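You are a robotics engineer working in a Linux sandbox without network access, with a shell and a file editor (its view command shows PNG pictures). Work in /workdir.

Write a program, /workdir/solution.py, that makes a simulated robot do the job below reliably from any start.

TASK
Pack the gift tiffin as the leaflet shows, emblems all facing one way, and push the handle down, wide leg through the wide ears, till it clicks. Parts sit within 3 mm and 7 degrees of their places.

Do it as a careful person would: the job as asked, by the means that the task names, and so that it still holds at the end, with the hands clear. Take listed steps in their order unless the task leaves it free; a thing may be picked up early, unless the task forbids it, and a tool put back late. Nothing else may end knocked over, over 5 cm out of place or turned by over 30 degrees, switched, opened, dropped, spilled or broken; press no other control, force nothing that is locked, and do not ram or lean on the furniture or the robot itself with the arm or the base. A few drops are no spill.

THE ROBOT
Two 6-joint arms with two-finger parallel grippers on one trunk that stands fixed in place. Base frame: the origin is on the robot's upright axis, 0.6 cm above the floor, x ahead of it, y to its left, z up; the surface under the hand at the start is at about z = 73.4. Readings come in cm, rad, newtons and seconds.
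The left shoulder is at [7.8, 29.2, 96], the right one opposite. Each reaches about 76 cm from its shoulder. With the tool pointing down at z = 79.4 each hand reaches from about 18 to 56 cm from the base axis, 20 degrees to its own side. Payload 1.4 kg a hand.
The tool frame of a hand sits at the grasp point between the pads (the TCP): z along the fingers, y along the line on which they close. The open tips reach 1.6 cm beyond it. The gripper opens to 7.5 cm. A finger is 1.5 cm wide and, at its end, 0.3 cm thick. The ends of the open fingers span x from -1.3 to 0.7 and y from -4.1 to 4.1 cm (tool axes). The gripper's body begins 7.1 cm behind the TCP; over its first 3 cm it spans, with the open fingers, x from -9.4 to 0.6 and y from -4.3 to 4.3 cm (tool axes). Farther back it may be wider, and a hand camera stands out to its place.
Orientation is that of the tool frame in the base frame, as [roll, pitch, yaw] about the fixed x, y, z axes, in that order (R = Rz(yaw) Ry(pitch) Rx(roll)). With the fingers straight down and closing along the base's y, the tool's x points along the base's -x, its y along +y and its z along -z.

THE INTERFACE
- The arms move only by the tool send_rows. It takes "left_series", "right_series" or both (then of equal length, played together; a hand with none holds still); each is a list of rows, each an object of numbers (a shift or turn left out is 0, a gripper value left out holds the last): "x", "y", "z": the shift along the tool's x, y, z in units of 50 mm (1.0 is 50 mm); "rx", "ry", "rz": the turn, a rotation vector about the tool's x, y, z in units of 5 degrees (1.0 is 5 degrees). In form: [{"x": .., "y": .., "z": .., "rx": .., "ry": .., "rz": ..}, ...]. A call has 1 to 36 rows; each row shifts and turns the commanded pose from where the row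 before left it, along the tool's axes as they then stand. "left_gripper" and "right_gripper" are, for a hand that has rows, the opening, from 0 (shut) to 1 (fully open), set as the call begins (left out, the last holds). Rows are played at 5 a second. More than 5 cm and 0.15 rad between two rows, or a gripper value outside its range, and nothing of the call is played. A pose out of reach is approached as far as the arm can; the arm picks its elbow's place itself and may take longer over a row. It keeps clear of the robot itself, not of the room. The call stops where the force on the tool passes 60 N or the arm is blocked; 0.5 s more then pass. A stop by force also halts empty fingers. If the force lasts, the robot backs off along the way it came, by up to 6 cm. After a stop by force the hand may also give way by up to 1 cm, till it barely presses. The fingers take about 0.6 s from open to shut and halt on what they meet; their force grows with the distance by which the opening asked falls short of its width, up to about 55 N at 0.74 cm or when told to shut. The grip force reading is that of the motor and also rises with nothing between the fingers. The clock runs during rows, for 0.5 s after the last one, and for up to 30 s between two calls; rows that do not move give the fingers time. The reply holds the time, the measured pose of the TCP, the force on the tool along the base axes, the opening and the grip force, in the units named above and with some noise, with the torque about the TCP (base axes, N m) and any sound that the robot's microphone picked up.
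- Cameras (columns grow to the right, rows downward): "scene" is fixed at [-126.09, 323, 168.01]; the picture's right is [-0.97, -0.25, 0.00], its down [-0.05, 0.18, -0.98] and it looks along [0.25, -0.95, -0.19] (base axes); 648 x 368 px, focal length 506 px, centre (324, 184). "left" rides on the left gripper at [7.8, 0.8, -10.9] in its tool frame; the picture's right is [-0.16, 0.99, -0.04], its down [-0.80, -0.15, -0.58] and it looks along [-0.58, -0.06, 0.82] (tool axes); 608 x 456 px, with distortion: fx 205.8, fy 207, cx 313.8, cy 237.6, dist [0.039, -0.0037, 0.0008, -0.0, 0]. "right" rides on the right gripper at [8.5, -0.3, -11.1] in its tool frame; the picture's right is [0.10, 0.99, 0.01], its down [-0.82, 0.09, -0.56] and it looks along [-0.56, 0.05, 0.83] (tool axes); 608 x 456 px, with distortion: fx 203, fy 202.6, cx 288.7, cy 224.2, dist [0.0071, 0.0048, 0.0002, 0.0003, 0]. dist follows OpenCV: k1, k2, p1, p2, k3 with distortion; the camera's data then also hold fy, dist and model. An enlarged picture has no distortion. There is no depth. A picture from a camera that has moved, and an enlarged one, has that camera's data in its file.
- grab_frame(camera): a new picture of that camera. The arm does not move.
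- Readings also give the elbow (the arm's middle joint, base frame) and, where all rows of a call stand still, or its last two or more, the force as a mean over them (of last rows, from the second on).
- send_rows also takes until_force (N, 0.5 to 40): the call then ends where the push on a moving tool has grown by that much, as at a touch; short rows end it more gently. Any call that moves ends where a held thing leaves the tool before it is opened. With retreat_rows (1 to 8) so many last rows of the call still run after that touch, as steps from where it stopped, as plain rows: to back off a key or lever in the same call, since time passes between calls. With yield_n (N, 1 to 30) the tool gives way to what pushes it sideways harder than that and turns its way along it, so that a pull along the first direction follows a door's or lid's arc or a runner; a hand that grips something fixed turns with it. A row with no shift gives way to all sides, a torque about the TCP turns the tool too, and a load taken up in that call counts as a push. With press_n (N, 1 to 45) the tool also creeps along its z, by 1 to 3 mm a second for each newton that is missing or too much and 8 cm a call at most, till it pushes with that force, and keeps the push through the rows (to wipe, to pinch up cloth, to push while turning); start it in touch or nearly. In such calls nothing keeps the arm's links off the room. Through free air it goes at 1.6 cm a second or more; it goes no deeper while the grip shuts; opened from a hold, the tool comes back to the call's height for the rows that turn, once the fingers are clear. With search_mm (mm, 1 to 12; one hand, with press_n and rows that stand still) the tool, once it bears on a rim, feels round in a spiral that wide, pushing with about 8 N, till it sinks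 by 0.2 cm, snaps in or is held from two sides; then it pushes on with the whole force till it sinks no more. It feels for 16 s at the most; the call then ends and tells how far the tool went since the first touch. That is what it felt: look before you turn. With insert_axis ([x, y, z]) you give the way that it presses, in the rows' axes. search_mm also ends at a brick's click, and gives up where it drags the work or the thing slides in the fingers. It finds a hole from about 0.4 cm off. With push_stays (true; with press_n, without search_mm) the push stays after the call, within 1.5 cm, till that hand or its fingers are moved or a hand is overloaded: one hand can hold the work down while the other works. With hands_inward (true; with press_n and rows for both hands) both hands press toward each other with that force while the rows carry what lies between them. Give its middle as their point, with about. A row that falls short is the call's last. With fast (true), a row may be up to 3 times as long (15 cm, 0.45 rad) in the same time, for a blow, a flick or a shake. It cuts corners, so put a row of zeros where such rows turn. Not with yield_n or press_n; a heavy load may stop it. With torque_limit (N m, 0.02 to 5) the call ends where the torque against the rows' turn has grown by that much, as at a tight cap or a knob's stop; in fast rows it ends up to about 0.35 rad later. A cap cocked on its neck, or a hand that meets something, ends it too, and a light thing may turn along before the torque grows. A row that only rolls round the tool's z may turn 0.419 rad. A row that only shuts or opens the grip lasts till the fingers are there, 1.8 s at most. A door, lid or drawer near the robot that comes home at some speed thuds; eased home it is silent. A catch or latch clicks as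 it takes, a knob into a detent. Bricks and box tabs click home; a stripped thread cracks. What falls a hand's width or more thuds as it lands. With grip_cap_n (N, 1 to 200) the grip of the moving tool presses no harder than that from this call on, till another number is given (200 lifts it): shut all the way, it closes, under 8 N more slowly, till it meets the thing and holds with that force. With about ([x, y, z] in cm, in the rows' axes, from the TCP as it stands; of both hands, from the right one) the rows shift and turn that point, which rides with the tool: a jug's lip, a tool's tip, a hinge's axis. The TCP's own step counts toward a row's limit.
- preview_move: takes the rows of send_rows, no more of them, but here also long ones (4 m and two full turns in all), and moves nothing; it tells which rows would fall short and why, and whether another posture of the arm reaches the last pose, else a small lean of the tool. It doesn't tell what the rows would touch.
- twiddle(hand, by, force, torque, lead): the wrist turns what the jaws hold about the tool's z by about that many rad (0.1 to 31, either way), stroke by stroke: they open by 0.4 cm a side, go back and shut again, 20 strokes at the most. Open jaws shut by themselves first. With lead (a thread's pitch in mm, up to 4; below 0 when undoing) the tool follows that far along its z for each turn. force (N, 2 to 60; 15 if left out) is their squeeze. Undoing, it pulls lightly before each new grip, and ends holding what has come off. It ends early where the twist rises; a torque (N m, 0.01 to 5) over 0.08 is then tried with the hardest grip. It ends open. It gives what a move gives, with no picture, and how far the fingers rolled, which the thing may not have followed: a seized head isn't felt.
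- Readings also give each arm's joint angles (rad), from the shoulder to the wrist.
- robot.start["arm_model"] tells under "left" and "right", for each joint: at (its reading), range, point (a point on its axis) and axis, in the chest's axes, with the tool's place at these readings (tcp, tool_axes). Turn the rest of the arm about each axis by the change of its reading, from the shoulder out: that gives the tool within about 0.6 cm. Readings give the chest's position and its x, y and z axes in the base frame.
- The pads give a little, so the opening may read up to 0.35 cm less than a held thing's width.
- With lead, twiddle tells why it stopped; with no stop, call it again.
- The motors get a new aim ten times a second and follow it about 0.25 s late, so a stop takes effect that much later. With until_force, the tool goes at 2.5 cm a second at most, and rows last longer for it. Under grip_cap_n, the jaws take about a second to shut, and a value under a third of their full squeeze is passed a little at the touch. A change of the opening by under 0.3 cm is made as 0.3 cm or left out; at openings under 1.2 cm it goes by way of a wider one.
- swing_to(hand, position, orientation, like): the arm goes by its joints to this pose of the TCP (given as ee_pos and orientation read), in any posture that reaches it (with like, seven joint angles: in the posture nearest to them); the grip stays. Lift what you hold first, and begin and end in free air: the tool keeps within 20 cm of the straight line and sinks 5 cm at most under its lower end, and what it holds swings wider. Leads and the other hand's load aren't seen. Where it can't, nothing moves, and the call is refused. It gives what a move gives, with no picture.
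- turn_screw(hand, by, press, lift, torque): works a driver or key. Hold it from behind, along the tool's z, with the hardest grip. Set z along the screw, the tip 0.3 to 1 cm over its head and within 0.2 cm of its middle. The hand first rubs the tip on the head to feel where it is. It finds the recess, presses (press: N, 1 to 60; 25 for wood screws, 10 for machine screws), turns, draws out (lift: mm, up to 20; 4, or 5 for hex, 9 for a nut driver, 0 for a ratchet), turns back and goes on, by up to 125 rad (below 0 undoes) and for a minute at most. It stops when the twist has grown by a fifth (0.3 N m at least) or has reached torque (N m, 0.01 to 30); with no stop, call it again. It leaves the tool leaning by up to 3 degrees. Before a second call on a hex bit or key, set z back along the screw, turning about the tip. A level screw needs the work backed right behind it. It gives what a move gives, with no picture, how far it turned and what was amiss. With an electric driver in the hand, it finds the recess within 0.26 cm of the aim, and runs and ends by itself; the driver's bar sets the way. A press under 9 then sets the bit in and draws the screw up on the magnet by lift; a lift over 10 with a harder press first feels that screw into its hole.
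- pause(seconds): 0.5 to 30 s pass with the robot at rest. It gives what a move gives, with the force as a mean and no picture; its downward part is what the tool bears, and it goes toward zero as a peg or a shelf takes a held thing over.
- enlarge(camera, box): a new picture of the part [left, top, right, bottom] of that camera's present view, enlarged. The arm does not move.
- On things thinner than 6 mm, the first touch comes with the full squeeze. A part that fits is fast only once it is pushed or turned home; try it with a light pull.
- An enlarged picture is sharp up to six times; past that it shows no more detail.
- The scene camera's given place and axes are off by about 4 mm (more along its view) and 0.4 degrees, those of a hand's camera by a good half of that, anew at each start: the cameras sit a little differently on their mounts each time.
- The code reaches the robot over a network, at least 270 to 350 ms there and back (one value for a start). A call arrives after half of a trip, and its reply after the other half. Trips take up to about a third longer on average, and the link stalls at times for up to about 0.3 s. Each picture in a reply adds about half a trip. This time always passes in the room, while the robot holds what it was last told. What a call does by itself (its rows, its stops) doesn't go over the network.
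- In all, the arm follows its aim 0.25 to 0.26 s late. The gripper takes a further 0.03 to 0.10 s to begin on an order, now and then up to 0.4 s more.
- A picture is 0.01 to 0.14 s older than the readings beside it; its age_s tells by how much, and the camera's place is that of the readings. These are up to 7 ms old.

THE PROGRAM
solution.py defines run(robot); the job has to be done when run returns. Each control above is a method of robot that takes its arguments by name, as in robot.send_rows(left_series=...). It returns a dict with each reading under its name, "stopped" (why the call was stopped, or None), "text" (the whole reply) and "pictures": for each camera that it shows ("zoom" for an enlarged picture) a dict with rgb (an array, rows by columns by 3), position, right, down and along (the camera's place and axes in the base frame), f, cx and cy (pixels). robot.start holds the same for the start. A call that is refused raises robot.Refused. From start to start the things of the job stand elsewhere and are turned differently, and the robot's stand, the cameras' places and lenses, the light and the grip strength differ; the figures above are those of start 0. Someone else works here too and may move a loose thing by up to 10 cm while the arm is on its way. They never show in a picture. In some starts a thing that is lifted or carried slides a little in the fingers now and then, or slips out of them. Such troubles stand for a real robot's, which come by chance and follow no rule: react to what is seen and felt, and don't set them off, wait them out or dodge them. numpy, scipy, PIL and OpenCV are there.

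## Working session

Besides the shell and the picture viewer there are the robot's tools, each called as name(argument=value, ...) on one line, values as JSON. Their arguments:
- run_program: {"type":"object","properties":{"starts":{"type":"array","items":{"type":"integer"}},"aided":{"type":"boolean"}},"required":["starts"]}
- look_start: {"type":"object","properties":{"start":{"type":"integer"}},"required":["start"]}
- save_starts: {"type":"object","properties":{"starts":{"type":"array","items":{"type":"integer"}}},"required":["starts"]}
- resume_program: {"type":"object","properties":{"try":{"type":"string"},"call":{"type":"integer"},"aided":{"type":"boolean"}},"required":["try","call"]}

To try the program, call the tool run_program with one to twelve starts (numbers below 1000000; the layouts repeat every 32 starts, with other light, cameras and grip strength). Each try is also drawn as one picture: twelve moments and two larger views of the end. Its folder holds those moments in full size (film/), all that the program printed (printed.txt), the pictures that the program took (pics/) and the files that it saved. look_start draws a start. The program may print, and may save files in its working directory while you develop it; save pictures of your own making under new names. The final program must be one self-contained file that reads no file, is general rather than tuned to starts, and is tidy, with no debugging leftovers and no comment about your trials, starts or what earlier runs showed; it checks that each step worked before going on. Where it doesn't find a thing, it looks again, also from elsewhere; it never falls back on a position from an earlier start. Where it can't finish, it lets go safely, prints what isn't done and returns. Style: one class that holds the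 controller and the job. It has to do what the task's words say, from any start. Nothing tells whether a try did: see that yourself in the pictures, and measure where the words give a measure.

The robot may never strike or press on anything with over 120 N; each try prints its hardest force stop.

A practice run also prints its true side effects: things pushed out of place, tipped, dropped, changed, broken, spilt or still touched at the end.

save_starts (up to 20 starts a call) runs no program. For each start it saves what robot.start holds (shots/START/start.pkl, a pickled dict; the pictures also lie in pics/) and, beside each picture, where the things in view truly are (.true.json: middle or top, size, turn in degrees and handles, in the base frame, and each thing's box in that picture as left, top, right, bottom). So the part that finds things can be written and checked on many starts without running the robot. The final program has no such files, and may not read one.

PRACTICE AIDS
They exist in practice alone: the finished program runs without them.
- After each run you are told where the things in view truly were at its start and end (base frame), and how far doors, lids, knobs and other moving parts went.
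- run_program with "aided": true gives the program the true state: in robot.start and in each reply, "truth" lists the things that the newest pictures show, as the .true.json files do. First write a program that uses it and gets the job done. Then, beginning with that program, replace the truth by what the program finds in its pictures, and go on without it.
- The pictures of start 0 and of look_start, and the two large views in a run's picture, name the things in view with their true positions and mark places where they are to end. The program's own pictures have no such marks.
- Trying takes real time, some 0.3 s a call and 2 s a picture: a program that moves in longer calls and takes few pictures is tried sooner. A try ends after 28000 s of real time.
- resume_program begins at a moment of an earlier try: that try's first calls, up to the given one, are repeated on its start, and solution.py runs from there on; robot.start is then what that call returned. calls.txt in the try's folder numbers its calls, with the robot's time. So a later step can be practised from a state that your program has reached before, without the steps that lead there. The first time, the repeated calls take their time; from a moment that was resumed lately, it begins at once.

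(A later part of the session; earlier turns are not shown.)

```bash
cd /workdir && sed -n 800,1170p src/g_job.py
```

```text
    def pick(self, thing, plan, room):
        arm = plan.arm

        def hover(distance):
            upright = thing.rest not in (None, STAND_FLOOR)
            grasp = (levelled(thing.pose) if upright else thing.pose) @ plan.grasp
            return grasp @ shift(z=-distance) if thing.shape is HANDLE else shift(z=distance) @ grasp

        self.travel(arm, hover(CARRY), opening=plan.opening)
        self.look(arm, thing, reach=2.5)
        moved = norm(difference(hover(CARRY), arm.way_out) * [1, 1, 1, 6, 6, 6])
        if moved > 3 or self.effort(arm, hover(0)[None], room, plan.opening)[0] > BLOCKED:
            raise RuntimeError(f"the {thing.name} stands otherwise than planned for")
        self.step(arm, hover(3.2), 0.8)
        self.look(arm, thing)
        self.settle(arm, hover(2.4), 0.15, tries=4)
        arm.way_out = hover(CARRY)
        self.step(arm, hover(1.0))
        self.settle(arm, hover(0), 0.1, tries=3)
        self.grip(arm, thing)
        arm.plan, arm.way_out = plan, shift(z=CARRY) @ self.aim(arm)
        self.lower(arm, self.aim(arm), (1.5, 3.5, CARRY) if thing.shape is HANDLE else (2, CARRY))
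        self.look(arm)

    def grip(self, arm, thing):
        opening, thing.spot = arm.opening, None
        self.send(arm, [], rest=5, opening=0.0, grip_cap_n=20 if thing.shape is TUB else 200)
        if self.width(arm) < LEAST_WIDTH[thing.shape.kind]:
            self.send(arm, [], opening=opening)
            thing.lost = True
            raise RuntimeError(f"the fingers missed the {thing.name}")
        arm.load, arm.hold, arm.loose, arm.tries = thing, inv(self.tool(arm)) @ thing.pose, False, 0
        arm.origin, thing.rest = levelled(thing.pose), None

    def release_opening(self, arm):
        if arm.load.shape is TUB:
            return 5.49 * self.scale + (0.3 if arm.load is self.things[1] else 0.6)
        return self.width(arm) + (0.9 if arm.load.shape is HANDLE else 1.2)

    def let_go(self, arm):
        opening, arm.load = self.release_opening(arm), None
        self.send(arm, [], rest=3, opening=opening)

    def deliver(self, arm):
        """Takes the load where it is meant to go, or back to the table where that is not safe."""
        arm.tries += 1
        if arm.tries > 3 or arm.loose or self.missing:
            self.set_aside(arm)
        elif not arm.plan.final or self.base is None:
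            self.put_down(arm, arm.plan.goal)
        elif arm.load.shape is HANDLE:
            self.thread(arm)
        else:
            self.stack(arm)

    def best_turn(self, arm, places, room):
        """Of the poses given for the load, the one that suits the arm best; a round load may turn."""
        turns = turn(Z, np.arange(0, 360, 10 if arm.load.shape.turns is None else 360) * DEG)
        poses = (np.reshape(places, (-1, 1, 4, 4)) @ turns).reshape(-1, 4, 4)
        return poses[self.effort(arm, poses @ inv(arm.hold), room, self.width(arm) + 1).argmin()]

    def set_aside(self, arm):
        """Puts the load back where it stood if it is still above there, or else at a free place."""
        thing, places = arm.load, arm.origin
        if thing.shape is HANDLE:
            places = levelled(self.spots[self.stand].pose)
        elif self.is_over_stack(arm.origin) or norm((thing.pose - arm.origin)[:2, 3]) > 3:
            places = [place @ turn(Z, np.arange(0, 360, 30) * DEG)
                      for place in self.free_places(thing, thing.pose[:2, 3], 5)]
        self.put_down(arm, places)

    def set_down_here(self, arm):
        """Lowers the load till it bears on something, and lets go."""
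        arm.way_out = self.aim(arm)
        self.lower(arm, self.aim(arm), -np.arange(0.5, 35, 0.5), 6)
        self.let_go(arm)
        self.withdraw(arm)

    def put_down(self, arm, places):
        """Sets the load on the table, or the handle in its stand."""
        thing = arm.load
        place = self.best_turn(arm, places, self.room([thing]))
        self.travel(arm, shift(z=CARRY + 3 * (arm.loose and thing.shape is not HANDLE)) @ place @ inv(arm.hold))
        self.attempt(self.look, arm)
        rest, mouth = (STAND_FLOOR, STAND_TOP - 0.3) if thing.shape is HANDLE else (0.0, 1.5)
        goal = shift(z=self.table + rest * self.scale - place[2, 3]) @ place @ inv(arm.hold)
        if arm.loose:
            self.lower(arm, goal, np.arange(CARRY + 1, 0, -0.5), 6)
        else:
            self.settle(arm, shift(z=mouth) @ goal, 0.15, tries=5)
            self.lower(arm, goal, [*np.arange(0.4, mouth - 0.5, 0.9)[::-1], -0.1], 7)
        if thing.shape is HANDLE and self.miss(arm, goal)[2] < -1.5 and arm.tries < 8:
            raise RuntimeError("the handle misses its stand")
        self.let_go(arm)
        thing.pose, thing.rest = goal @ arm.hold, rest
        self.withdraw(arm)
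        self.look(arm, thing)

    def stack(self, arm):
        """Sets the load in or on the top tin, as low as the fingers can go."""
        thing, base = arm.load, self.base
        seat = self.seat_of(thing)
        spin = inv(seat) @ self.best_turn(arm, seat, self.room([thing, *self.packed]))

        def goal(height=0.0):
            return shift(z=height) @ self.seat_of(thing) @ spin @ inv(arm.hold)

        def lowest():
            stop = finger_stop(inv(base.pose) @ goal(), self.release_opening(arm), base.shape, self.scale)
            return max(stop + 0.1, 0.55 if thing is self.things[2] else 0.4)

        mouth = (base.shape.height - thing.level) * self.scale
        self.travel(arm, goal(mouth + 4))
        self.look(arm, base)
        self.settle(arm, goal(mouth + 2), 0.25, twist=0.012)
        self.look(arm, base, reach=0.8)
        arm.way_out = goal(max(mouth + 2, CARRY))
        if thing.shape is TUB:
            self.lower(arm, goal(), np.arange(lowest() + 0.7, mouth + 1.5, 1.5)[::-1])
            self.look(arm, base, reach=0.8)
            self.centre(arm, lowest())
        else:
            for _ in range(3):
                self.settle(arm, goal(mouth + 0.8), 0.1, tries=7, twist=0.012)
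                self.lower(arm, goal(), (mouth + 0.45, mouth + 0.1))
                if norm(self.miss(arm, goal())[:2]) < 0.16:
                    break
            self.lower(arm, goal(), [0.3] if thing.shape is LID else [0.3, -0.03])
        self.let_go(arm)
        thing.pose, base.spot = goal() @ arm.hold, None
        self.step(arm, shift(z=1.5) @ self.aim(arm), 0)
        self.withdraw(arm)
        if thing.shape is not TUB:
            self.look(arm, thing)

    def centre(self, arm, height):
        """Brings a held tub to a height above its seat, looking again after each correction."""
        for attempt in range(3):
            offset = (shift(z=height) @ self.seat_of(arm.load) - self.aim(arm) @ arm.hold)[:3, 3]
            goal = shift(*offset) @ self.aim(arm)
            if attempt and norm(self.miss(arm, goal)[:2]) < 0.07:
                return
            self.settle(arm, goal, 0.05, tries=8, twist=1)
            self.measure_base(arm)

    def reach_in(self, plan, outward, opening):
        """Brings the empty fingers to a planned pose in the top tin, along a line, checking by eye."""
        arm, base = plan.arm, self.base
        relative = shift(*-base.pose[:3, 3]) @ plan.tool

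        def goal(distance):
            return shift(*base.pose[:3, 3] + distance * outward) @ relative

        if plan.cost > BLOCKED:
            raise RuntimeError(f"no hand gets at the tub in the {base.name}")
        self.travel(arm, goal(7), opening=opening)
        self.look(arm, base)
        self.settle(arm, goal(3.5), 0.12, tries=4)
        self.look(arm, base, reach=0.8)
        arm.way_out, base.spot = goal(7), None
        self.settle(arm, goal(1.5), 0.1, tries=4)
        self.step(arm, goal(0.6))
        self.settle(arm, goal(0), 0.08, tries=3)

    def slide(self, tub):
        """Takes a tub between the fingers where it stands, and slides it to the middle of its tin."""
        offset, opening = (self.seat_of(tub) - tub.pose)[:3, 3], 5.49 * self.scale + 0.7
        inward = shift(*offset * max(0, 1 - 0.8 / norm(offset)))
        tools = (inward @ tub.pose @ self.grips(tub, True)[0]).reshape(-1, 4, 4)
        stops = np.array([finger_stop(inv(self.base.pose) @ tool, opening, self.base.shape, self.scale)
                          for tool in tools])
        plan = self.easiest(shift(z=stops.clip(0, 0.7)) @ tools, 10 * (stops + 0.5).clip(0),
                            self.room([tub, *self.packed]), opening, (0, 7))
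        self.reach_in(plan, np.array([0, 0, 1]), opening)
        arm = plan.arm
        self.grip(arm, tub)
        arm.plan, arm.way_out = Record(final=True), shift(z=CARRY) @ self.aim(arm)
        self.measure_base(arm)
        hold = inv(self.tool(arm)) @ shift(*-offset) @ self.seat_of(tub)
        arm.hold = shift(y=-apply(hold, TUB.middle)[0, 1]) @ hold
        self.step(arm, shift(z=0.8) @ self.aim(arm))
        self.centre(arm, 0.55)
        self.let_go(arm)
        self.withdraw(arm)

    def nudge(self, tub):
        """Pushes a tub that is too deep to be gripped to the middle, with the shut fingers' side."""
        offset, lean = (self.seat_of(tub) - tub.pose)[:3, 3], 22 * DEG
        aside, heading = np.radians(grid(np.arange(-45, 46, 15), [90, -90]))
        edges = (tub.pose @ turn(Z, bearing(offset, np.zeros(3)) + aside)
                 @ shift(TUB.ring[0] * self.scale + 0.75, 0, TUB.height * self.scale - 0.6) @ turn(Y, -lean))
        tools = edges @ pointing(heading, 16 * DEG) @ shift(z=-TIP)
        plan = self.easiest(tools, 25 * aside**2, self.room([tub, *self.packed]), 0.0, (0, 7))
        self.reach_in(plan, edges[plan.way, :3, 2], 0.0)
        start = self.aim(plan.arm)
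        self.nudge_slack += np.clip(0.6 * offset @ self.nudge_way, -0.15, 0.15)
        self.nudge_way = unit(offset)
        self.creep(plan.arm, offset + self.nudge_slack * self.nudge_way)
        self.creep(plan.arm, (start - self.aim(plan.arm))[:3, 3])
        self.withdraw(plan.arm)

    # ------------------------------------------------------------ The handle

    def thread(self, arm):
        """Feeds the handle's legs down through the ears, into the deep tin's sockets."""
        handle, base = arm.load, self.base

        def goal(height):
            return shift(z=height) @ self.seat_of(handle) @ inv(arm.hold)

        self.clicked = False
        mouth = (FLAT_TIN.height - 0.525 - handle.level) * self.scale
        self.travel(arm, goal(mouth + 3.2))
        self.look(arm, base)
        self.settle(arm, goal(mouth + 1.3), 0.15, twist=0.01)
        self.look(arm, base, reach=0.6)
        self.settle(arm, goal(mouth + 0.4), 0.08, tries=7, twist=0.012)
        arm.way_out, base.spot = goal(mouth + 2), None
        self.lower(arm, goal(0), [mouth - 0.3, *np.linspace(mouth - 1, 0, 12), -0.2], 7, gain=0.4)
        if self.miss(arm, goal(0))[2] < -0.8:
            raise RuntimeError("the handle's legs catch on the way down")
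        self.let_go(arm)
        arm.way_out = self.aim(arm) @ shift(z=-5)
        for distance in (0.3, 0.5, 0.7, 1.0):
            self.step(arm, self.aim(arm) @ shift(z=-distance))
        self.withdraw(arm)
        self.look(arm, handle)

    def bear_down(self, arm, force):
        """Pushes down a few newtons more at a time, up to a force, a click or a swerve, and eases off."""
        levers = overhangs(arm.name, solve_joints(arm.name, self.aim(arm))[0])
        for push in np.arange(4, force + 25, 4):
            swerve = -self.miss(arm, self.aim(arm))[:2]
            buckles = norm(swerve) > min(0.55 + 0.1 * self.setbacks, 0.8)
            if self.clicked or buckles or self.push_on(arm) > force:
                break
            self.send(arm, [arm.wanted + arm.lead + JOINT_YIELD * levers * push])
        arm.wanted = 0.3 * arm.wanted + 0.7 * self.read_joints(arm.name)
        self.send(arm, np.linspace(arm.command, arm.wanted + arm.lead, 6)[1:])
        return swerve

    def press(self, thing, force):
        """Pushes the lid home with the shut fingers' tips, or the handle by its grip.

        A handle whose legs stand beside their catch swerves toward it under the push. The next
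        time, it is first lifted a little and moved over to that side.
        """
        plan = self.plan_press(thing, self.seat_of(thing), self.room([thing, *self.packed]))
        arm, guide = plan.arm, self.base if thing.shape is HANDLE else thing
        relative = shift(*-self.seat_of(thing)[:3, 3]) @ plan.tool
        self.travel(arm, shift(z=3.5) @ plan.tool, opening=5.0)
        self.look(arm, guide)
        place = self.seat_of(thing) if thing.shape is HANDLE else thing.pose
        tool = shift(*place[:3, 3]) @ relative
        arm.way_out, self.base.spot = shift(z=3.5) @ tool, None
        self.settle(arm, shift(z=2.5) @ tool, 0.15, tries=4)
        if thing.shape is LID:
            self.send(arm, [], rest=4, opening=0.0)
        self.settle(arm, shift(z=0.7) @ tool, 0.08)
        self.lower(arm, tool, (0.3, 0.0))
        opening = arm.opening
        try:
            self.send(arm, [], rest=5, opening=0.0, grip_cap_n=200)
            if thing.catch_side:
                self.lower(arm, shift(*0.35 * thing.catch_side * place[:3, 1]) @ tool, (0.6, 0.6, 0.3, 0.0))
            thing.catch_side = np.sign(self.bear_down(arm, force) @ place[:2, 1])
        finally:
            self.send(arm, [], rest=4, opening=opening)
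        self.withdraw(arm)

    # ------------------------------------------------------------ The whole job

    def advance(self, thing):
        """Does the next thing that there is to do for a part."""
        if self.surveyed and self.missing:
            self.search(self.busy)
        if self.busy.load:
            self.deliver(self.busy)
            return
        if thing.lost and self.base and not self.base.lost:
            self.inspect(thing)
        self.survey()
        if self.base is None:
            if self.site is None:
                if thing.lead < 25:
                    self.look(self.face(apply(thing.pose, DEEP_TIN.middle)[0], 30 * DEG), thing, reach=2.5)
                self.site = self.choose_site()
            thing.packed = norm(difference(thing.pose, self.site) * [1, 1, 0, 0, 0, 8]) < 1.5
            if not thing.packed:
                self.bring(thing, self.site)
        elif not self.is_over_stack(thing.pose):
            self.bring(thing, self.seat_of(thing))
        else:
            if thing.spot is None:
                self.inspect(thing)
            if not thing.lost:
                self.finish(thing)

    def finish(self, thing):
        """Accepts a part on the stack, or else corrects it."""
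        base = self.base
        if self.is_seated(thing):
            if thing.shape is HANDLE:
                self.press(thing, 46)
                if not self.clicked:
                    raise RuntimeError("the handle did not click")
            elif thing.shape is LID:
                self.press(thing, 35)
                self.send(self.busy, [], rest=4, opening=FULL_OPENING)
                self.look(self.busy, thing)
                gap = (thing.pose - self.seat_of(thing))[2, 3] + LID.ring[0] * lean_of(thing.pose)
                if gap > 0.33 + 0.15 * self.setbacks:
                    raise RuntimeError("the lid is not home")
                base.shape = CLOSED_TIN
            elif thing.shape is FLAT_TIN:
                miss = difference(thing.pose, self.seat_of(thing)).clip(-0.17, 0.17)
                self.drift = miss * [0.5, 0.5, 0, 0, 0, 0.6]
            thing.packed, thing.rest, thing.spot = True, base.rest + thing.level, None
        elif thing.shape is TUB:
            thing.corrections += 1
            (self.nudge if thing is self.things[1] else self.slide)(thing)
        else:
            self.bring(thing, self.seat_of(thing))

    def recover(self):
        """After trouble: backs off, and notes whether the load is gone."""
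        arm = self.busy
        self.setbacks += 1
        if arm.load:
            self.send(arm, [], rest=4)
            if self.width(arm) < LEAST_WIDTH[arm.load.shape.kind]:
                arm.load.lost, arm.load = True, None
        self.withdraw(arm)
        if self.base is None and arm.load is None:
            self.site = None

    def attempt(self, action, *arguments):
        try:
            action(*arguments)
            return True
        except (RuntimeError, ValueError, cv2.error, self.robot.Refused) as trouble:
            print("Trouble:", trouble)
            return False

    def pack(self):
        for arm in self.arms:
            self.seat_camera(arm)
        for thing in self.things:
            self.setbacks = 0
            for _ in range(16):
                if not thing.packed and not self.attempt(self.advance, thing):
                    self.attempt(self.recover)
            if not thing.packed:
                break
        for release in (self.set_aside, self.set_aside, self.set_down_here):
            if self.busy.load and not self.attempt(release, self.busy):
                self.attempt(self.recover)
        for arm in self.arms:
            self.attempt(self.park, arm)
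        left = [thing.name for thing in self.things if not thing.packed]
        print("Not done: " + ", ".join(left) if left else "The tiffin is packed.")


def run(robot):
    TiffinPacker(robot).pack()
```

```bash
cd /workdir && cat src/a_geometry.py src/b_arms.py src/c_shapes.py src/d_parts.py src/f_room.py
```

```text
"""Packs the gift tiffin: three tins, four tubs, the lid and the handle.

The hand cameras find each part by fitting its outline. The same sightings calibrate both arms,
the table's height and the size of the parts. Lengths are in cm, angles in rad, and poses are
4 x 4 matrices, most functions taking stacks of them.
"""
import copy
import itertools
import re
from types import SimpleNamespace as Record

import cv2
import numpy as np
from numpy.linalg import inv, norm
from scipy.ndimage import gaussian_filter1d
from scipy.spatial import ConvexHull
from scipy.spatial.transform import Rotation

X, Y, Z = range(3)
DEG = np.pi / 180


# ---------------------------------------------------------------- Poses

def shift(x=0.0, y=0.0, z=0.0):
    offset = np.stack(np.broadcast_arrays(x, y, z), axis=-1)
    pose = np.tile(np.eye(4), offset.shape[:-1] + (1, 1))
    pose[..., :3, 3] = offset
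    return pose


def turn(axis, angle):
    i, j = (axis + 1) % 3, (axis + 2) % 3
    pose = np.tile(np.eye(4), np.shape(angle) + (1, 1))
    pose[..., i, i] = pose[..., j, j] = np.cos(angle)
    pose[..., j, i], pose[..., i, j] = np.sin(angle), -np.sin(angle)
    return pose


def from_vector(vector):
    """The pose with the position vector[:3] and the rotation vector vector[3:]."""
    pose = shift(*vector[:3])
    pose[:3, :3] = Rotation.from_rotvec(vector[3:]).as_matrix()
    return pose


def difference(a, b):
    """Shift and rotation vector that lead from pose b to pose a, in the outer axes."""
    rotation = Rotation.from_matrix((a @ inv(b))[..., :3, :3]).as_rotvec()
    return np.concatenate([a[..., :3, 3] - b[..., :3, 3], rotation], axis=-1)


def displaced(pose, vector):
    """The pose shifted, and turned about its own origin, by a vector as difference() gives."""
    return shift(*pose[:3, 3]) @ from_vector(vector) @ shift(*-pose[:3, 3]) @ pose


def stretched(pose, factor):
    """The pose that much farther from the origin."""
    pose = np.array(pose)
    pose[..., :3, 3] *= factor
    return pose


def motion_slopes(frames, point):
    """For each frame, how a point moves and turns as the frame shifts along and turns about its axes."""
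    return [np.block([[frame[:3, :3], np.cross(frame[:3, :3].T, point - frame[:3, 3]).T],
                      [np.zeros((3, 3)), frame[:3, :3]]]) for frame in frames]


def least_squares(terms, size):
    """The step that best cancels terms of (columns, slopes, miss, covariance), and their misfit."""
    normal, pull, misfit = np.zeros((size, size)), np.zeros(size), 0.0
    for columns, slopes, miss, covariance in terms:
        weight = inv(covariance)
        normal[np.ix_(columns, columns)] += slopes.T @ weight @ slopes
        pull[columns] -= slopes.T @ weight @ miss
        misfit += miss @ weight @ miss
    return np.linalg.solve(normal, pull), misfit


def apply(pose, points):
    return np.atleast_2d(points) @ np.swapaxes(pose[..., :3, :3], -1, -2) + pose[..., None, :3, 3]


def yaw_of(pose):
    return np.arctan2(pose[..., 1, 0], pose[..., 0, 0])


def lean_of(pose):
    return np.arccos(np.clip(pose[..., 2, 2], -1, 1))


def levelled(pose):
    return shift(*pose[:3, 3]) @ turn(Z, yaw_of(pose))


def bearing(origin, points):
    return np.arctan2(points[..., 1] - origin[1], points[..., 0] - origin[0])


def unit(vector):
    return vector / np.maximum(norm(vector, axis=-1, keepdims=True), 1e-12)


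def grid(*axes):
    """All combinations of the given values, as one flat array for each axis."""
    return [values.ravel() for values in np.meshgrid(*axes, indexing="ij")]


# ---------------------------------------------------------------- Arms

SHOULDERS = {"left": np.array([6.0, 30.0, 96.0]), "right": np.array([6.0, -30.0, 96.0])}
LINKS = [(shift(), Z), (shift(2.0), Y), (shift(z=26.4), Y), (shift(24.5, 0, 6.0), Y),
         (shift(7.4), Z), (shift(), X)]
FLANGE = turn(Y, 90 * DEG) @ shift(4.4, 0, 16.63)
JOINT_LOW = np.array([-2.58, -1.536, -1.536, -1.536, -1.536, -2.059])
JOINT_HIGH = np.array([2.58, 2.059, 1.483, 1.536, 1.536, 2.059])
JOINT_YIELD = np.array([4.3e-5] * 3 + [5e-4] * 3)  # rad for each N cm
TIP = 1.6
FULL_OPENING = 7.5


def joint_frames(hand, joints):
    """The frames of the six joints and, last, that of the tool."""
    frames = [shift(*SHOULDERS[hand])]
    for k, (link, axis) in enumerate(LINKS):
        frames.append(frames[-1] @ link @ turn(axis, joints[..., k]))
    return frames[1:] + [frames[-1] @ FLANGE]


def overhangs(hand, joints):
    """The lever by which the hand's weight turns each joint."""
    *frames, tool = joint_frames(hand, joints)
    return np.stack([np.cross((tool - frame)[..., :3, 3], frame[..., :3, axis])[..., 2]
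                     for frame, (_, axis) in zip(frames, LINKS)], axis=-1)


def solve_joints(hand, tool, offsets=0.0):
    """The joint angles for a tool pose, and the least angle left to a limit or to full stretch."""
    wrist = shift(*-SHOULDERS[hand]) @ tool @ inv(FLANGE)
    swing = np.arctan2(wrist[..., 1, 3], wrist[..., 0, 3])
    wrist = turn(Z, -swing) @ wrist
    pitch = np.arctan2(-wrist[..., 2, 0], wrist[..., 0, 0])
    sway = np.arcsin(np.clip(wrist[..., 1, 0], -1, 1))
    roll = np.arctan2(-wrist[..., 1, 2], wrist[..., 1, 1])
    out = wrist[..., 0, 3] - 2.0 - 7.4 * np.cos(pitch)
    up = wrist[..., 2, 3] + 7.4 * np.sin(pitch)
    upper, fore = 26.4, np.hypot(24.5, 6.0)
    bend = np.arccos(np.clip((out**2 + up**2 - upper**2 - fore**2) / (2 * upper * fore), -1, 1))
    lift = np.arctan2(out, up) - np.arctan2(fore * np.sin(bend), upper + fore * np.cos(bend))
    elbow = bend - np.arctan2(24.5, 6.0)
    joints = np.stack([swing, lift, elbow, pitch - lift - elbow, sway, roll], axis=-1) - offsets
    slack = np.minimum(joints - JOINT_LOW, JOINT_HIGH - joints).min(axis=-1)
    return joints, np.minimum(slack, (upper + fore - np.hypot(out, up) - 0.55) / 15)


def pointing(heading, tilt):
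    """The tool's orientation with the fingers tilted from straight down toward a heading."""
    return turn(Z, heading) @ turn(Y, np.pi - tilt)


def rows_along(poses):
    steps = difference(inv(poses[:-1]) @ poses[1:], np.eye(4)) / ([5.0] * 3 + [5 * DEG] * 3)
    return [dict(zip(("x", "y", "z", "rx", "ry", "rz"), map(float, step))) for step in steps]


def straight(hand, start, end, pace=1.0):
    """Tool poses, one for each row, that ease along a line while the wrist's joints move evenly."""
    def at(shares):
        poses = joint_frames(hand, first + np.outer(shares, last - first))[-1]
        points = start[:3, 3] + np.outer(shares, (end - start)[:3, 3])
        poses = turn(Z, bearing(base, points) - bearing(base, poses[:, :3, 3])) @ poses
        poses[:, :3, 3] = points
        return poses

    base = SHOULDERS[hand]
    first, last = solve_joints(hand, np.array([start, end]))[0]
    probes = at(np.linspace(0, 1, 5))
    angle = 4 * norm(difference(probes[1:], probes[:-1])[:, 3:], axis=1).max()
    count = int(max(norm((end - start)[:3, 3]) / 2.4, angle / 0.075) / pace) + 1
    shares = np.arange(1, count + 1) / count
    return at(shares**2 * (3 - 2 * shares))


# ---------------------------------------------------------------- Shapes

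def lathe(profile, count=48):
    angles = np.arange(count) * 2 * np.pi / count
    return np.array([(r * np.cos(a), r * np.sin(a), z) for r, z in profile for a in angles])


def block(xs, ys, zs):
    return np.array(list(itertools.product(xs, ys, zs)), float)


def make_shape(solids, rim=None, marks=(), **facts):
    """A union of convex solids, with points along all their edges.

    rim is the radius and height of a dark band round the top of the first solid.
    marks are level polygons, each with the index of the solid on whose top it is drawn.
    """
    planes, edges = [], []
    for index, corners in enumerate(solids):
        hull = ConvexHull(corners)
        normals = hull.equations[:, :3]
        planes.append(np.unique(hull.equations.round(5), axis=0))
        edges += [(*corners[np.delete(hull.simplices[face], k)], normals[[face, other]], index)
                  for (face, k), other in np.ndenumerate(hull.neighbors)
                  if other > face and normals[face] @ normals[other] < 0.99999]
    edges += [(corners[k - 1], corners[k], [[0, 0, 1], [0, 0, -1]], index)
              for corners, index in marks for k in range(len(corners))]
    samples = []
    for a, b, faces, index in edges:
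        count = max(1, round(norm(b - a) / 0.25))
        samples += [[*(a + (b - a) * (n + 0.5) / count), *(b - a), *np.ravel(faces), index]
                    for n in range(count)]
    samples = np.array(samples)
    return Record(solids=solids, planes=planes, rim=rim, points=samples[:, :3],
                  tangents=unit(samples[:, 3:6]), faces=samples[:, 6:12].reshape(-1, 2, 3),
                  solid=samples[:, 12].astype(int), **facts)


def tin_shape(height, foot, ear_bottom, lid=()):
    """A tin with its narrow ear toward +x; its emblem then faces -y."""
    ear_top = height - 0.525
    ears = [(1, 1.07), (-1, 1.46)]
    solids = [lathe([(4.67, foot), (4.67, height - 0.02)]),
              *[block([4.66 * side, 5.88 * side], [-half, half], [ear_bottom, ear_top])
                for side, half in ears],
              lathe([(4.05, 0), (4.27, 0.22), (4.27, foot + 0.1)]), *lid]
    mouths = [(block([4.81 * side, 5.735 * side], [0.14 - half, half - 0.14], [ear_top])[[0, 1, 3, 2]],
               index) for index, (side, half) in enumerate(ears, 1)]
    seams = [(corners[48:96], 4) for corners in lid[:1]]
    paint = lathe([(4.67, z) for z in np.linspace(1.1, height - 0.8, 5)])
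    return make_shape(solids, None if lid else (4.52, height - 0.1), mouths + seams, kind="tin", height=height,
                      middle=[0, 0, 0.7 * height], ring=(4.52, height), paint=paint, facing=unit(paint * [1, 1, 0]),
                      turns=np.arange(-90, 90, 3) * DEG,
                      posts=[(0, 4.7, height), (4.9, 1.7, ear_top), (-4.9, 1.7, ear_top)])


def tub_shape():
    body = lathe([(2.66, 0), (2.745, 2.35), (2.745, 2.95), (2.6, 3.1)])
    return make_shape([body], kind="tub", height=3.1, middle=[0, 0, 2], ring=(2.72, 3.0), turns=None,
                      paint=lathe([(1.9, 3.1), (2.25, 3.1)]), facing=[0, 0, 1],
                      posts=[(0, 2.75, 3.1)])


def lid_shape():
    solids = [lathe([(4.67, 0.67), (4.67, 0.72), (3.0, 1.27), (0.9, 1.62)]),
              lathe([(1.03, 1.94), (1.03, 2.83), (0.69, 3.12)], 24),
              lathe([(4.05, 0), (4.27, 0.22), (4.27, 0.7)])]
    return make_shape(solids, kind="lid", height=3.12, middle=[0, 0, 1], ring=(4.67, 0.7), turns=None,
                      paint=lathe([(2.7, 1.3), (3.7, 1.0)]), facing=[0, 0, 1],
                      posts=[(0, 4.7, 1.3), (0, 1.05, 3.1)])


def handle_shape():
    """The handle standing on its tips, with its narrow leg toward +x."""
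    barrel = lathe([(0.66, -4.1), (0.91, -3.7), (1.0, 0), (0.91, 3.7), (0.66, 4.1)], 24)
    solids = [barrel[:, ::-1] + [0, 0, BAR],
              block([-5.42, 5.42], [-0.375, 0.375], [BAR - 0.12, BAR + 0.12])]
    for side, half in ((1, 0.48), (-1, 0.87)):
        sections = [(0.175, 0), (half, 1.25), (half, 14.2), (0.375, BAR - 0.12)]
        solids.append(np.vstack([block([5.13 * side, 5.42 * side], [-y, y], [z])
                                 for y, z in sections]))
    return make_shape(solids, kind="handle", height=BAR + 1, middle=[0, 0, BAR], ring=(None, BAR), turns=np.zeros(1),
                      paint=block(np.linspace(-3.4, 3.4, 30), [0], [BAR]), facing=[0, 0, 1],
                      posts=[(x, 1.4, BAR + 1) for x in (-4.6, -2.3, 0, 2.3, 4.6)])


def gripper_solids(opening):
    """Both fingers and the gripper's body, in the tool's frame."""
    rings = [block([back, 0.6], [opening / 2, opening / 2 + thick], [z]) for z, back, thick in FINGER]
    pieces = [np.r_[a, b] * [1, side, 1] for a, b in zip(rings, rings[1:]) for side in (1, -1)]
    return pieces + [block([-9.4, 0.6], [-5.2, 5.2], [-7.1, -13])]


BAR = 15.5
STAND_FLOOR, STAND_TOP = 0.95, 4.1
FINGER = [(TIP, -0.53, 0.26), (-1.2, -2.68, 0.77), (-3.4, -4.9, 1.5), (-6.0, -9.4, 2.4),
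          (-7.1, -9.4, 2.4)]
DEEP_TIN, FLAT_TIN = tin_shape(7.5, 0.21, 5.135), tin_shape(4.8, 0.52, 3.08)
TUB, LID, HANDLE = tub_shape(), lid_shape(), handle_shape()
CLOSED_TIN = tin_shape(4.8, 0.52, 3.08, [corners + [0, 0, 4.26] for corners in LID.solids[:2]])
COCKED = np.array([turn(Z, angle) @ shift(0.35, 0, 0.15) @ turn(Y, -6 * DEG) @ turn(Z, -angle)
                   for angle in np.arange(6) * 60 * DEG])  # a foot that rests on the rim below
FINGERTIPS = make_shape(gripper_solids(FULL_OPENING)[:2], middle=[0, 0, 0], turns=None)

# Each paint as tint_of() gives it.
GREEN, YELLOW, RED = [-0.30, 0.09, -0.34], [0.13, 0.48, -0.22], [0.48, -0.07, -0.34]
BROWN, BLUE, PINK = [0.33, 0.08, -0.40], [-0.42, -0.61, -0.32], [0.30, -0.23, 0.0]
TEAL, WOOD = [-0.48, 0.03, -0.22], [0.29, 0.25, -0.22]

# The leaflet's steps: each part, its paint, and how high it sits in the frame of the tin before it.
STEPS = [("deep tin", DEEP_TIN, GREEN, 0.0),
         ("first choco tub", TUB, BROWN, 0.44),
         ("second choco tub", TUB, BROWN, 3.54),
         ("yellow tin", FLAT_TIN, YELLOW, 6.96),
         ("cheese tub", TUB, BLUE, 0.75),
         ("red tin", FLAT_TIN, RED, 4.26),
         ("jam tub", TUB, PINK, 0.75),
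         ("lid", LID, TEAL, 4.26),
         ("handle", HANDLE, WOOD, -5.61)]


# ---------------------------------------------------------------- Room to move

BEAM_MIDDLE, BEAM_HALF = np.array([4.0, 0.0, 82.0]), np.array([12.5, 42.5, 3.5])
AROUND_BEAM = BEAM_MIDDLE + (BEAM_HALF + 1.5) * block([-1, 1], np.linspace(-1, 1, 30), [-1, 1])
BLOCKED = 100.0
CARRY = 6.0
PARKING = {"left": 50 * DEG, "right": -40 * DEG}

# Hand, heading, tilt and roll in degrees; the first six show the whole table.
LOOKOUTS = [("left", -15, -5, -35), ("left", -30, 15, -35), ("left", 30, -5, 0), ("left", 45, 15, 0),
            ("right", 45, 15, 35), ("right", 0, 25, -70), ("right", 15, 25, 35), ("right", 15, 0, 0),
            ("left", -45, 35, -35), ("left", -10, 28, 0), ("left", 15, 5, -35), ("left", 30, -5, 35),
            ("left", 60, 15, 70)]


def hand_balls(opening, camera):
    """Balls that cover the hand and its camera: x, y, z and radius in the tool's frame."""
    fingers = [(x, side * (opening + thick) / 2, z, thick / 2) for z, back, thick in FINGER[:4]
               for x in np.linspace(back + thick / 2, 0.6 - thick / 2, int(2 - back / 2.5))
               for side in (1, -1)]
    body = [(x, y, -9.0, 2.8) for x in (-7.3, -1.7) for y in (-3.3, 3.3)]
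    wrist = [(-4.4, 0, -13, 3.4), (-4.4, 0, -18, 4.0), (-4.4, 0, -24, 4.5)]
    return np.array(fingers + body + wrist + [(3, 0, -13, 1.0), (*apply(camera, [0, 0, -2])[0], 2.2)])


def clearance(room, balls, poses):
    """For each pose, the least gap between the balls that ride on it and the room.

    The room holds upright posts (x, y, radius, top), a floor, the robot's beam, and a fence round
    the parts that slopes outward like the leaflet behind it.
    """
    points, radii = apply(poses, balls[:, :3]).astype(np.float32), balls[:, 3]
    x, y, z = np.moveaxis(points, -1, 0)
    beyond = (points[..., :2] @ room.fence[:, :2].T + room.fence[:, 2]).max(axis=-1)
    gaps = np.minimum(z - room.floor, 7.5 + 0.5 * (z - room.table) - beyond)
    gaps = np.minimum(gaps, norm((abs(points - BEAM_MIDDLE) - BEAM_HALF).clip(0), axis=-1))
    for post_x, post_y, radius, top in room.posts:
        aside, over = np.hypot(x - post_x, y - post_y) - radius, z - top
        gaps = np.minimum(gaps, np.hypot(aside.clip(0), over.clip(0)) + np.maximum(aside, over).clip(None, 0))
    return (gaps - radii).min(axis=-1)


def grasps_of(shape, scale, depth, tilts):
    """Tool poses in a part's frame, as [way to hold it, turn about a round part], and their costs."""
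    def pinch(tilt, contact):
        ahead = contact * np.tan(tilt - 20 * DEG)
        rise = 0.6 * abs(np.sin(tilt)) - 0.2
        return shift(ahead, 0, shape.height * scale - depth + rise) @ pointing(0, tilt) @ shift(z=-TIP)

    tilts = np.array(tilts) * DEG
    if shape.kind == "handle":
        tilt, side, half, pitch = grid(tilts, [1, -1], [0, np.pi], np.radians([-12, 0, 12, 22, 30]))
        poses = (shift(z=BAR * scale) @ turn(X, side * tilt) @ pointing(half, pitch)
                 @ shift(0.3, 0, depth - TIP))
        return poses[:, None], ((tilt - 50 * DEG) / (15 * DEG))**2 + (pitch / (8 * DEG))**2
    if shape.kind == "tin":
        angle, half, side, tilt = grid([0, 44, 60, 75, 90, 105, 120, 136], [0, 180], [1, -1], tilts)
        wall = turn(Z, (angle + half) * DEG) @ shift(np.where(angle == 0, 5.1, 4.48) * scale)
        poses = wall @ turn(Z, side * 90 * DEG) @ pinch(tilt, depth)
        near_ear = np.where(angle == 0, 1.5, ((angle - 90) / 45)**4)
        return poses[:, None], ((tilt - 18 * DEG) / (20 * DEG))**2 + near_ear
    poses = turn(Z, np.arange(24) * 15 * DEG) @ pinch(tilts, depth / 2)[:, None]
    return poses, ((tilts - 20 * DEG) / (15 * DEG))**2


def swung(hold, degrees):
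    """A held part's poses in the tool's frame, swung about the line between the fingertips."""
    return shift(z=1) @ turn(Y, np.radians(degrees)) @ shift(z=-1) @ hold


def finger_stop(tool, opening, tin, scale):
    """How far above a pose, given in a tin's frame, the fingers' backs come to the tin's rim."""
    z, back, thick = np.transpose(FINGER[::-1])
    along = np.arange(-6, TIP, 0.05)
    edges = [np.c_[x, side * (opening / 2 + np.interp(along, z, thick)), along]
             for x in (np.full_like(along, 0.6), np.interp(along, z, back)) for side in (1, -1)]
    points = apply(tool, np.vstack(edges))
    return tin.height * scale - points[norm(points[:, :2], axis=1) > 4.42 * scale - 0.28, 2].min()
```

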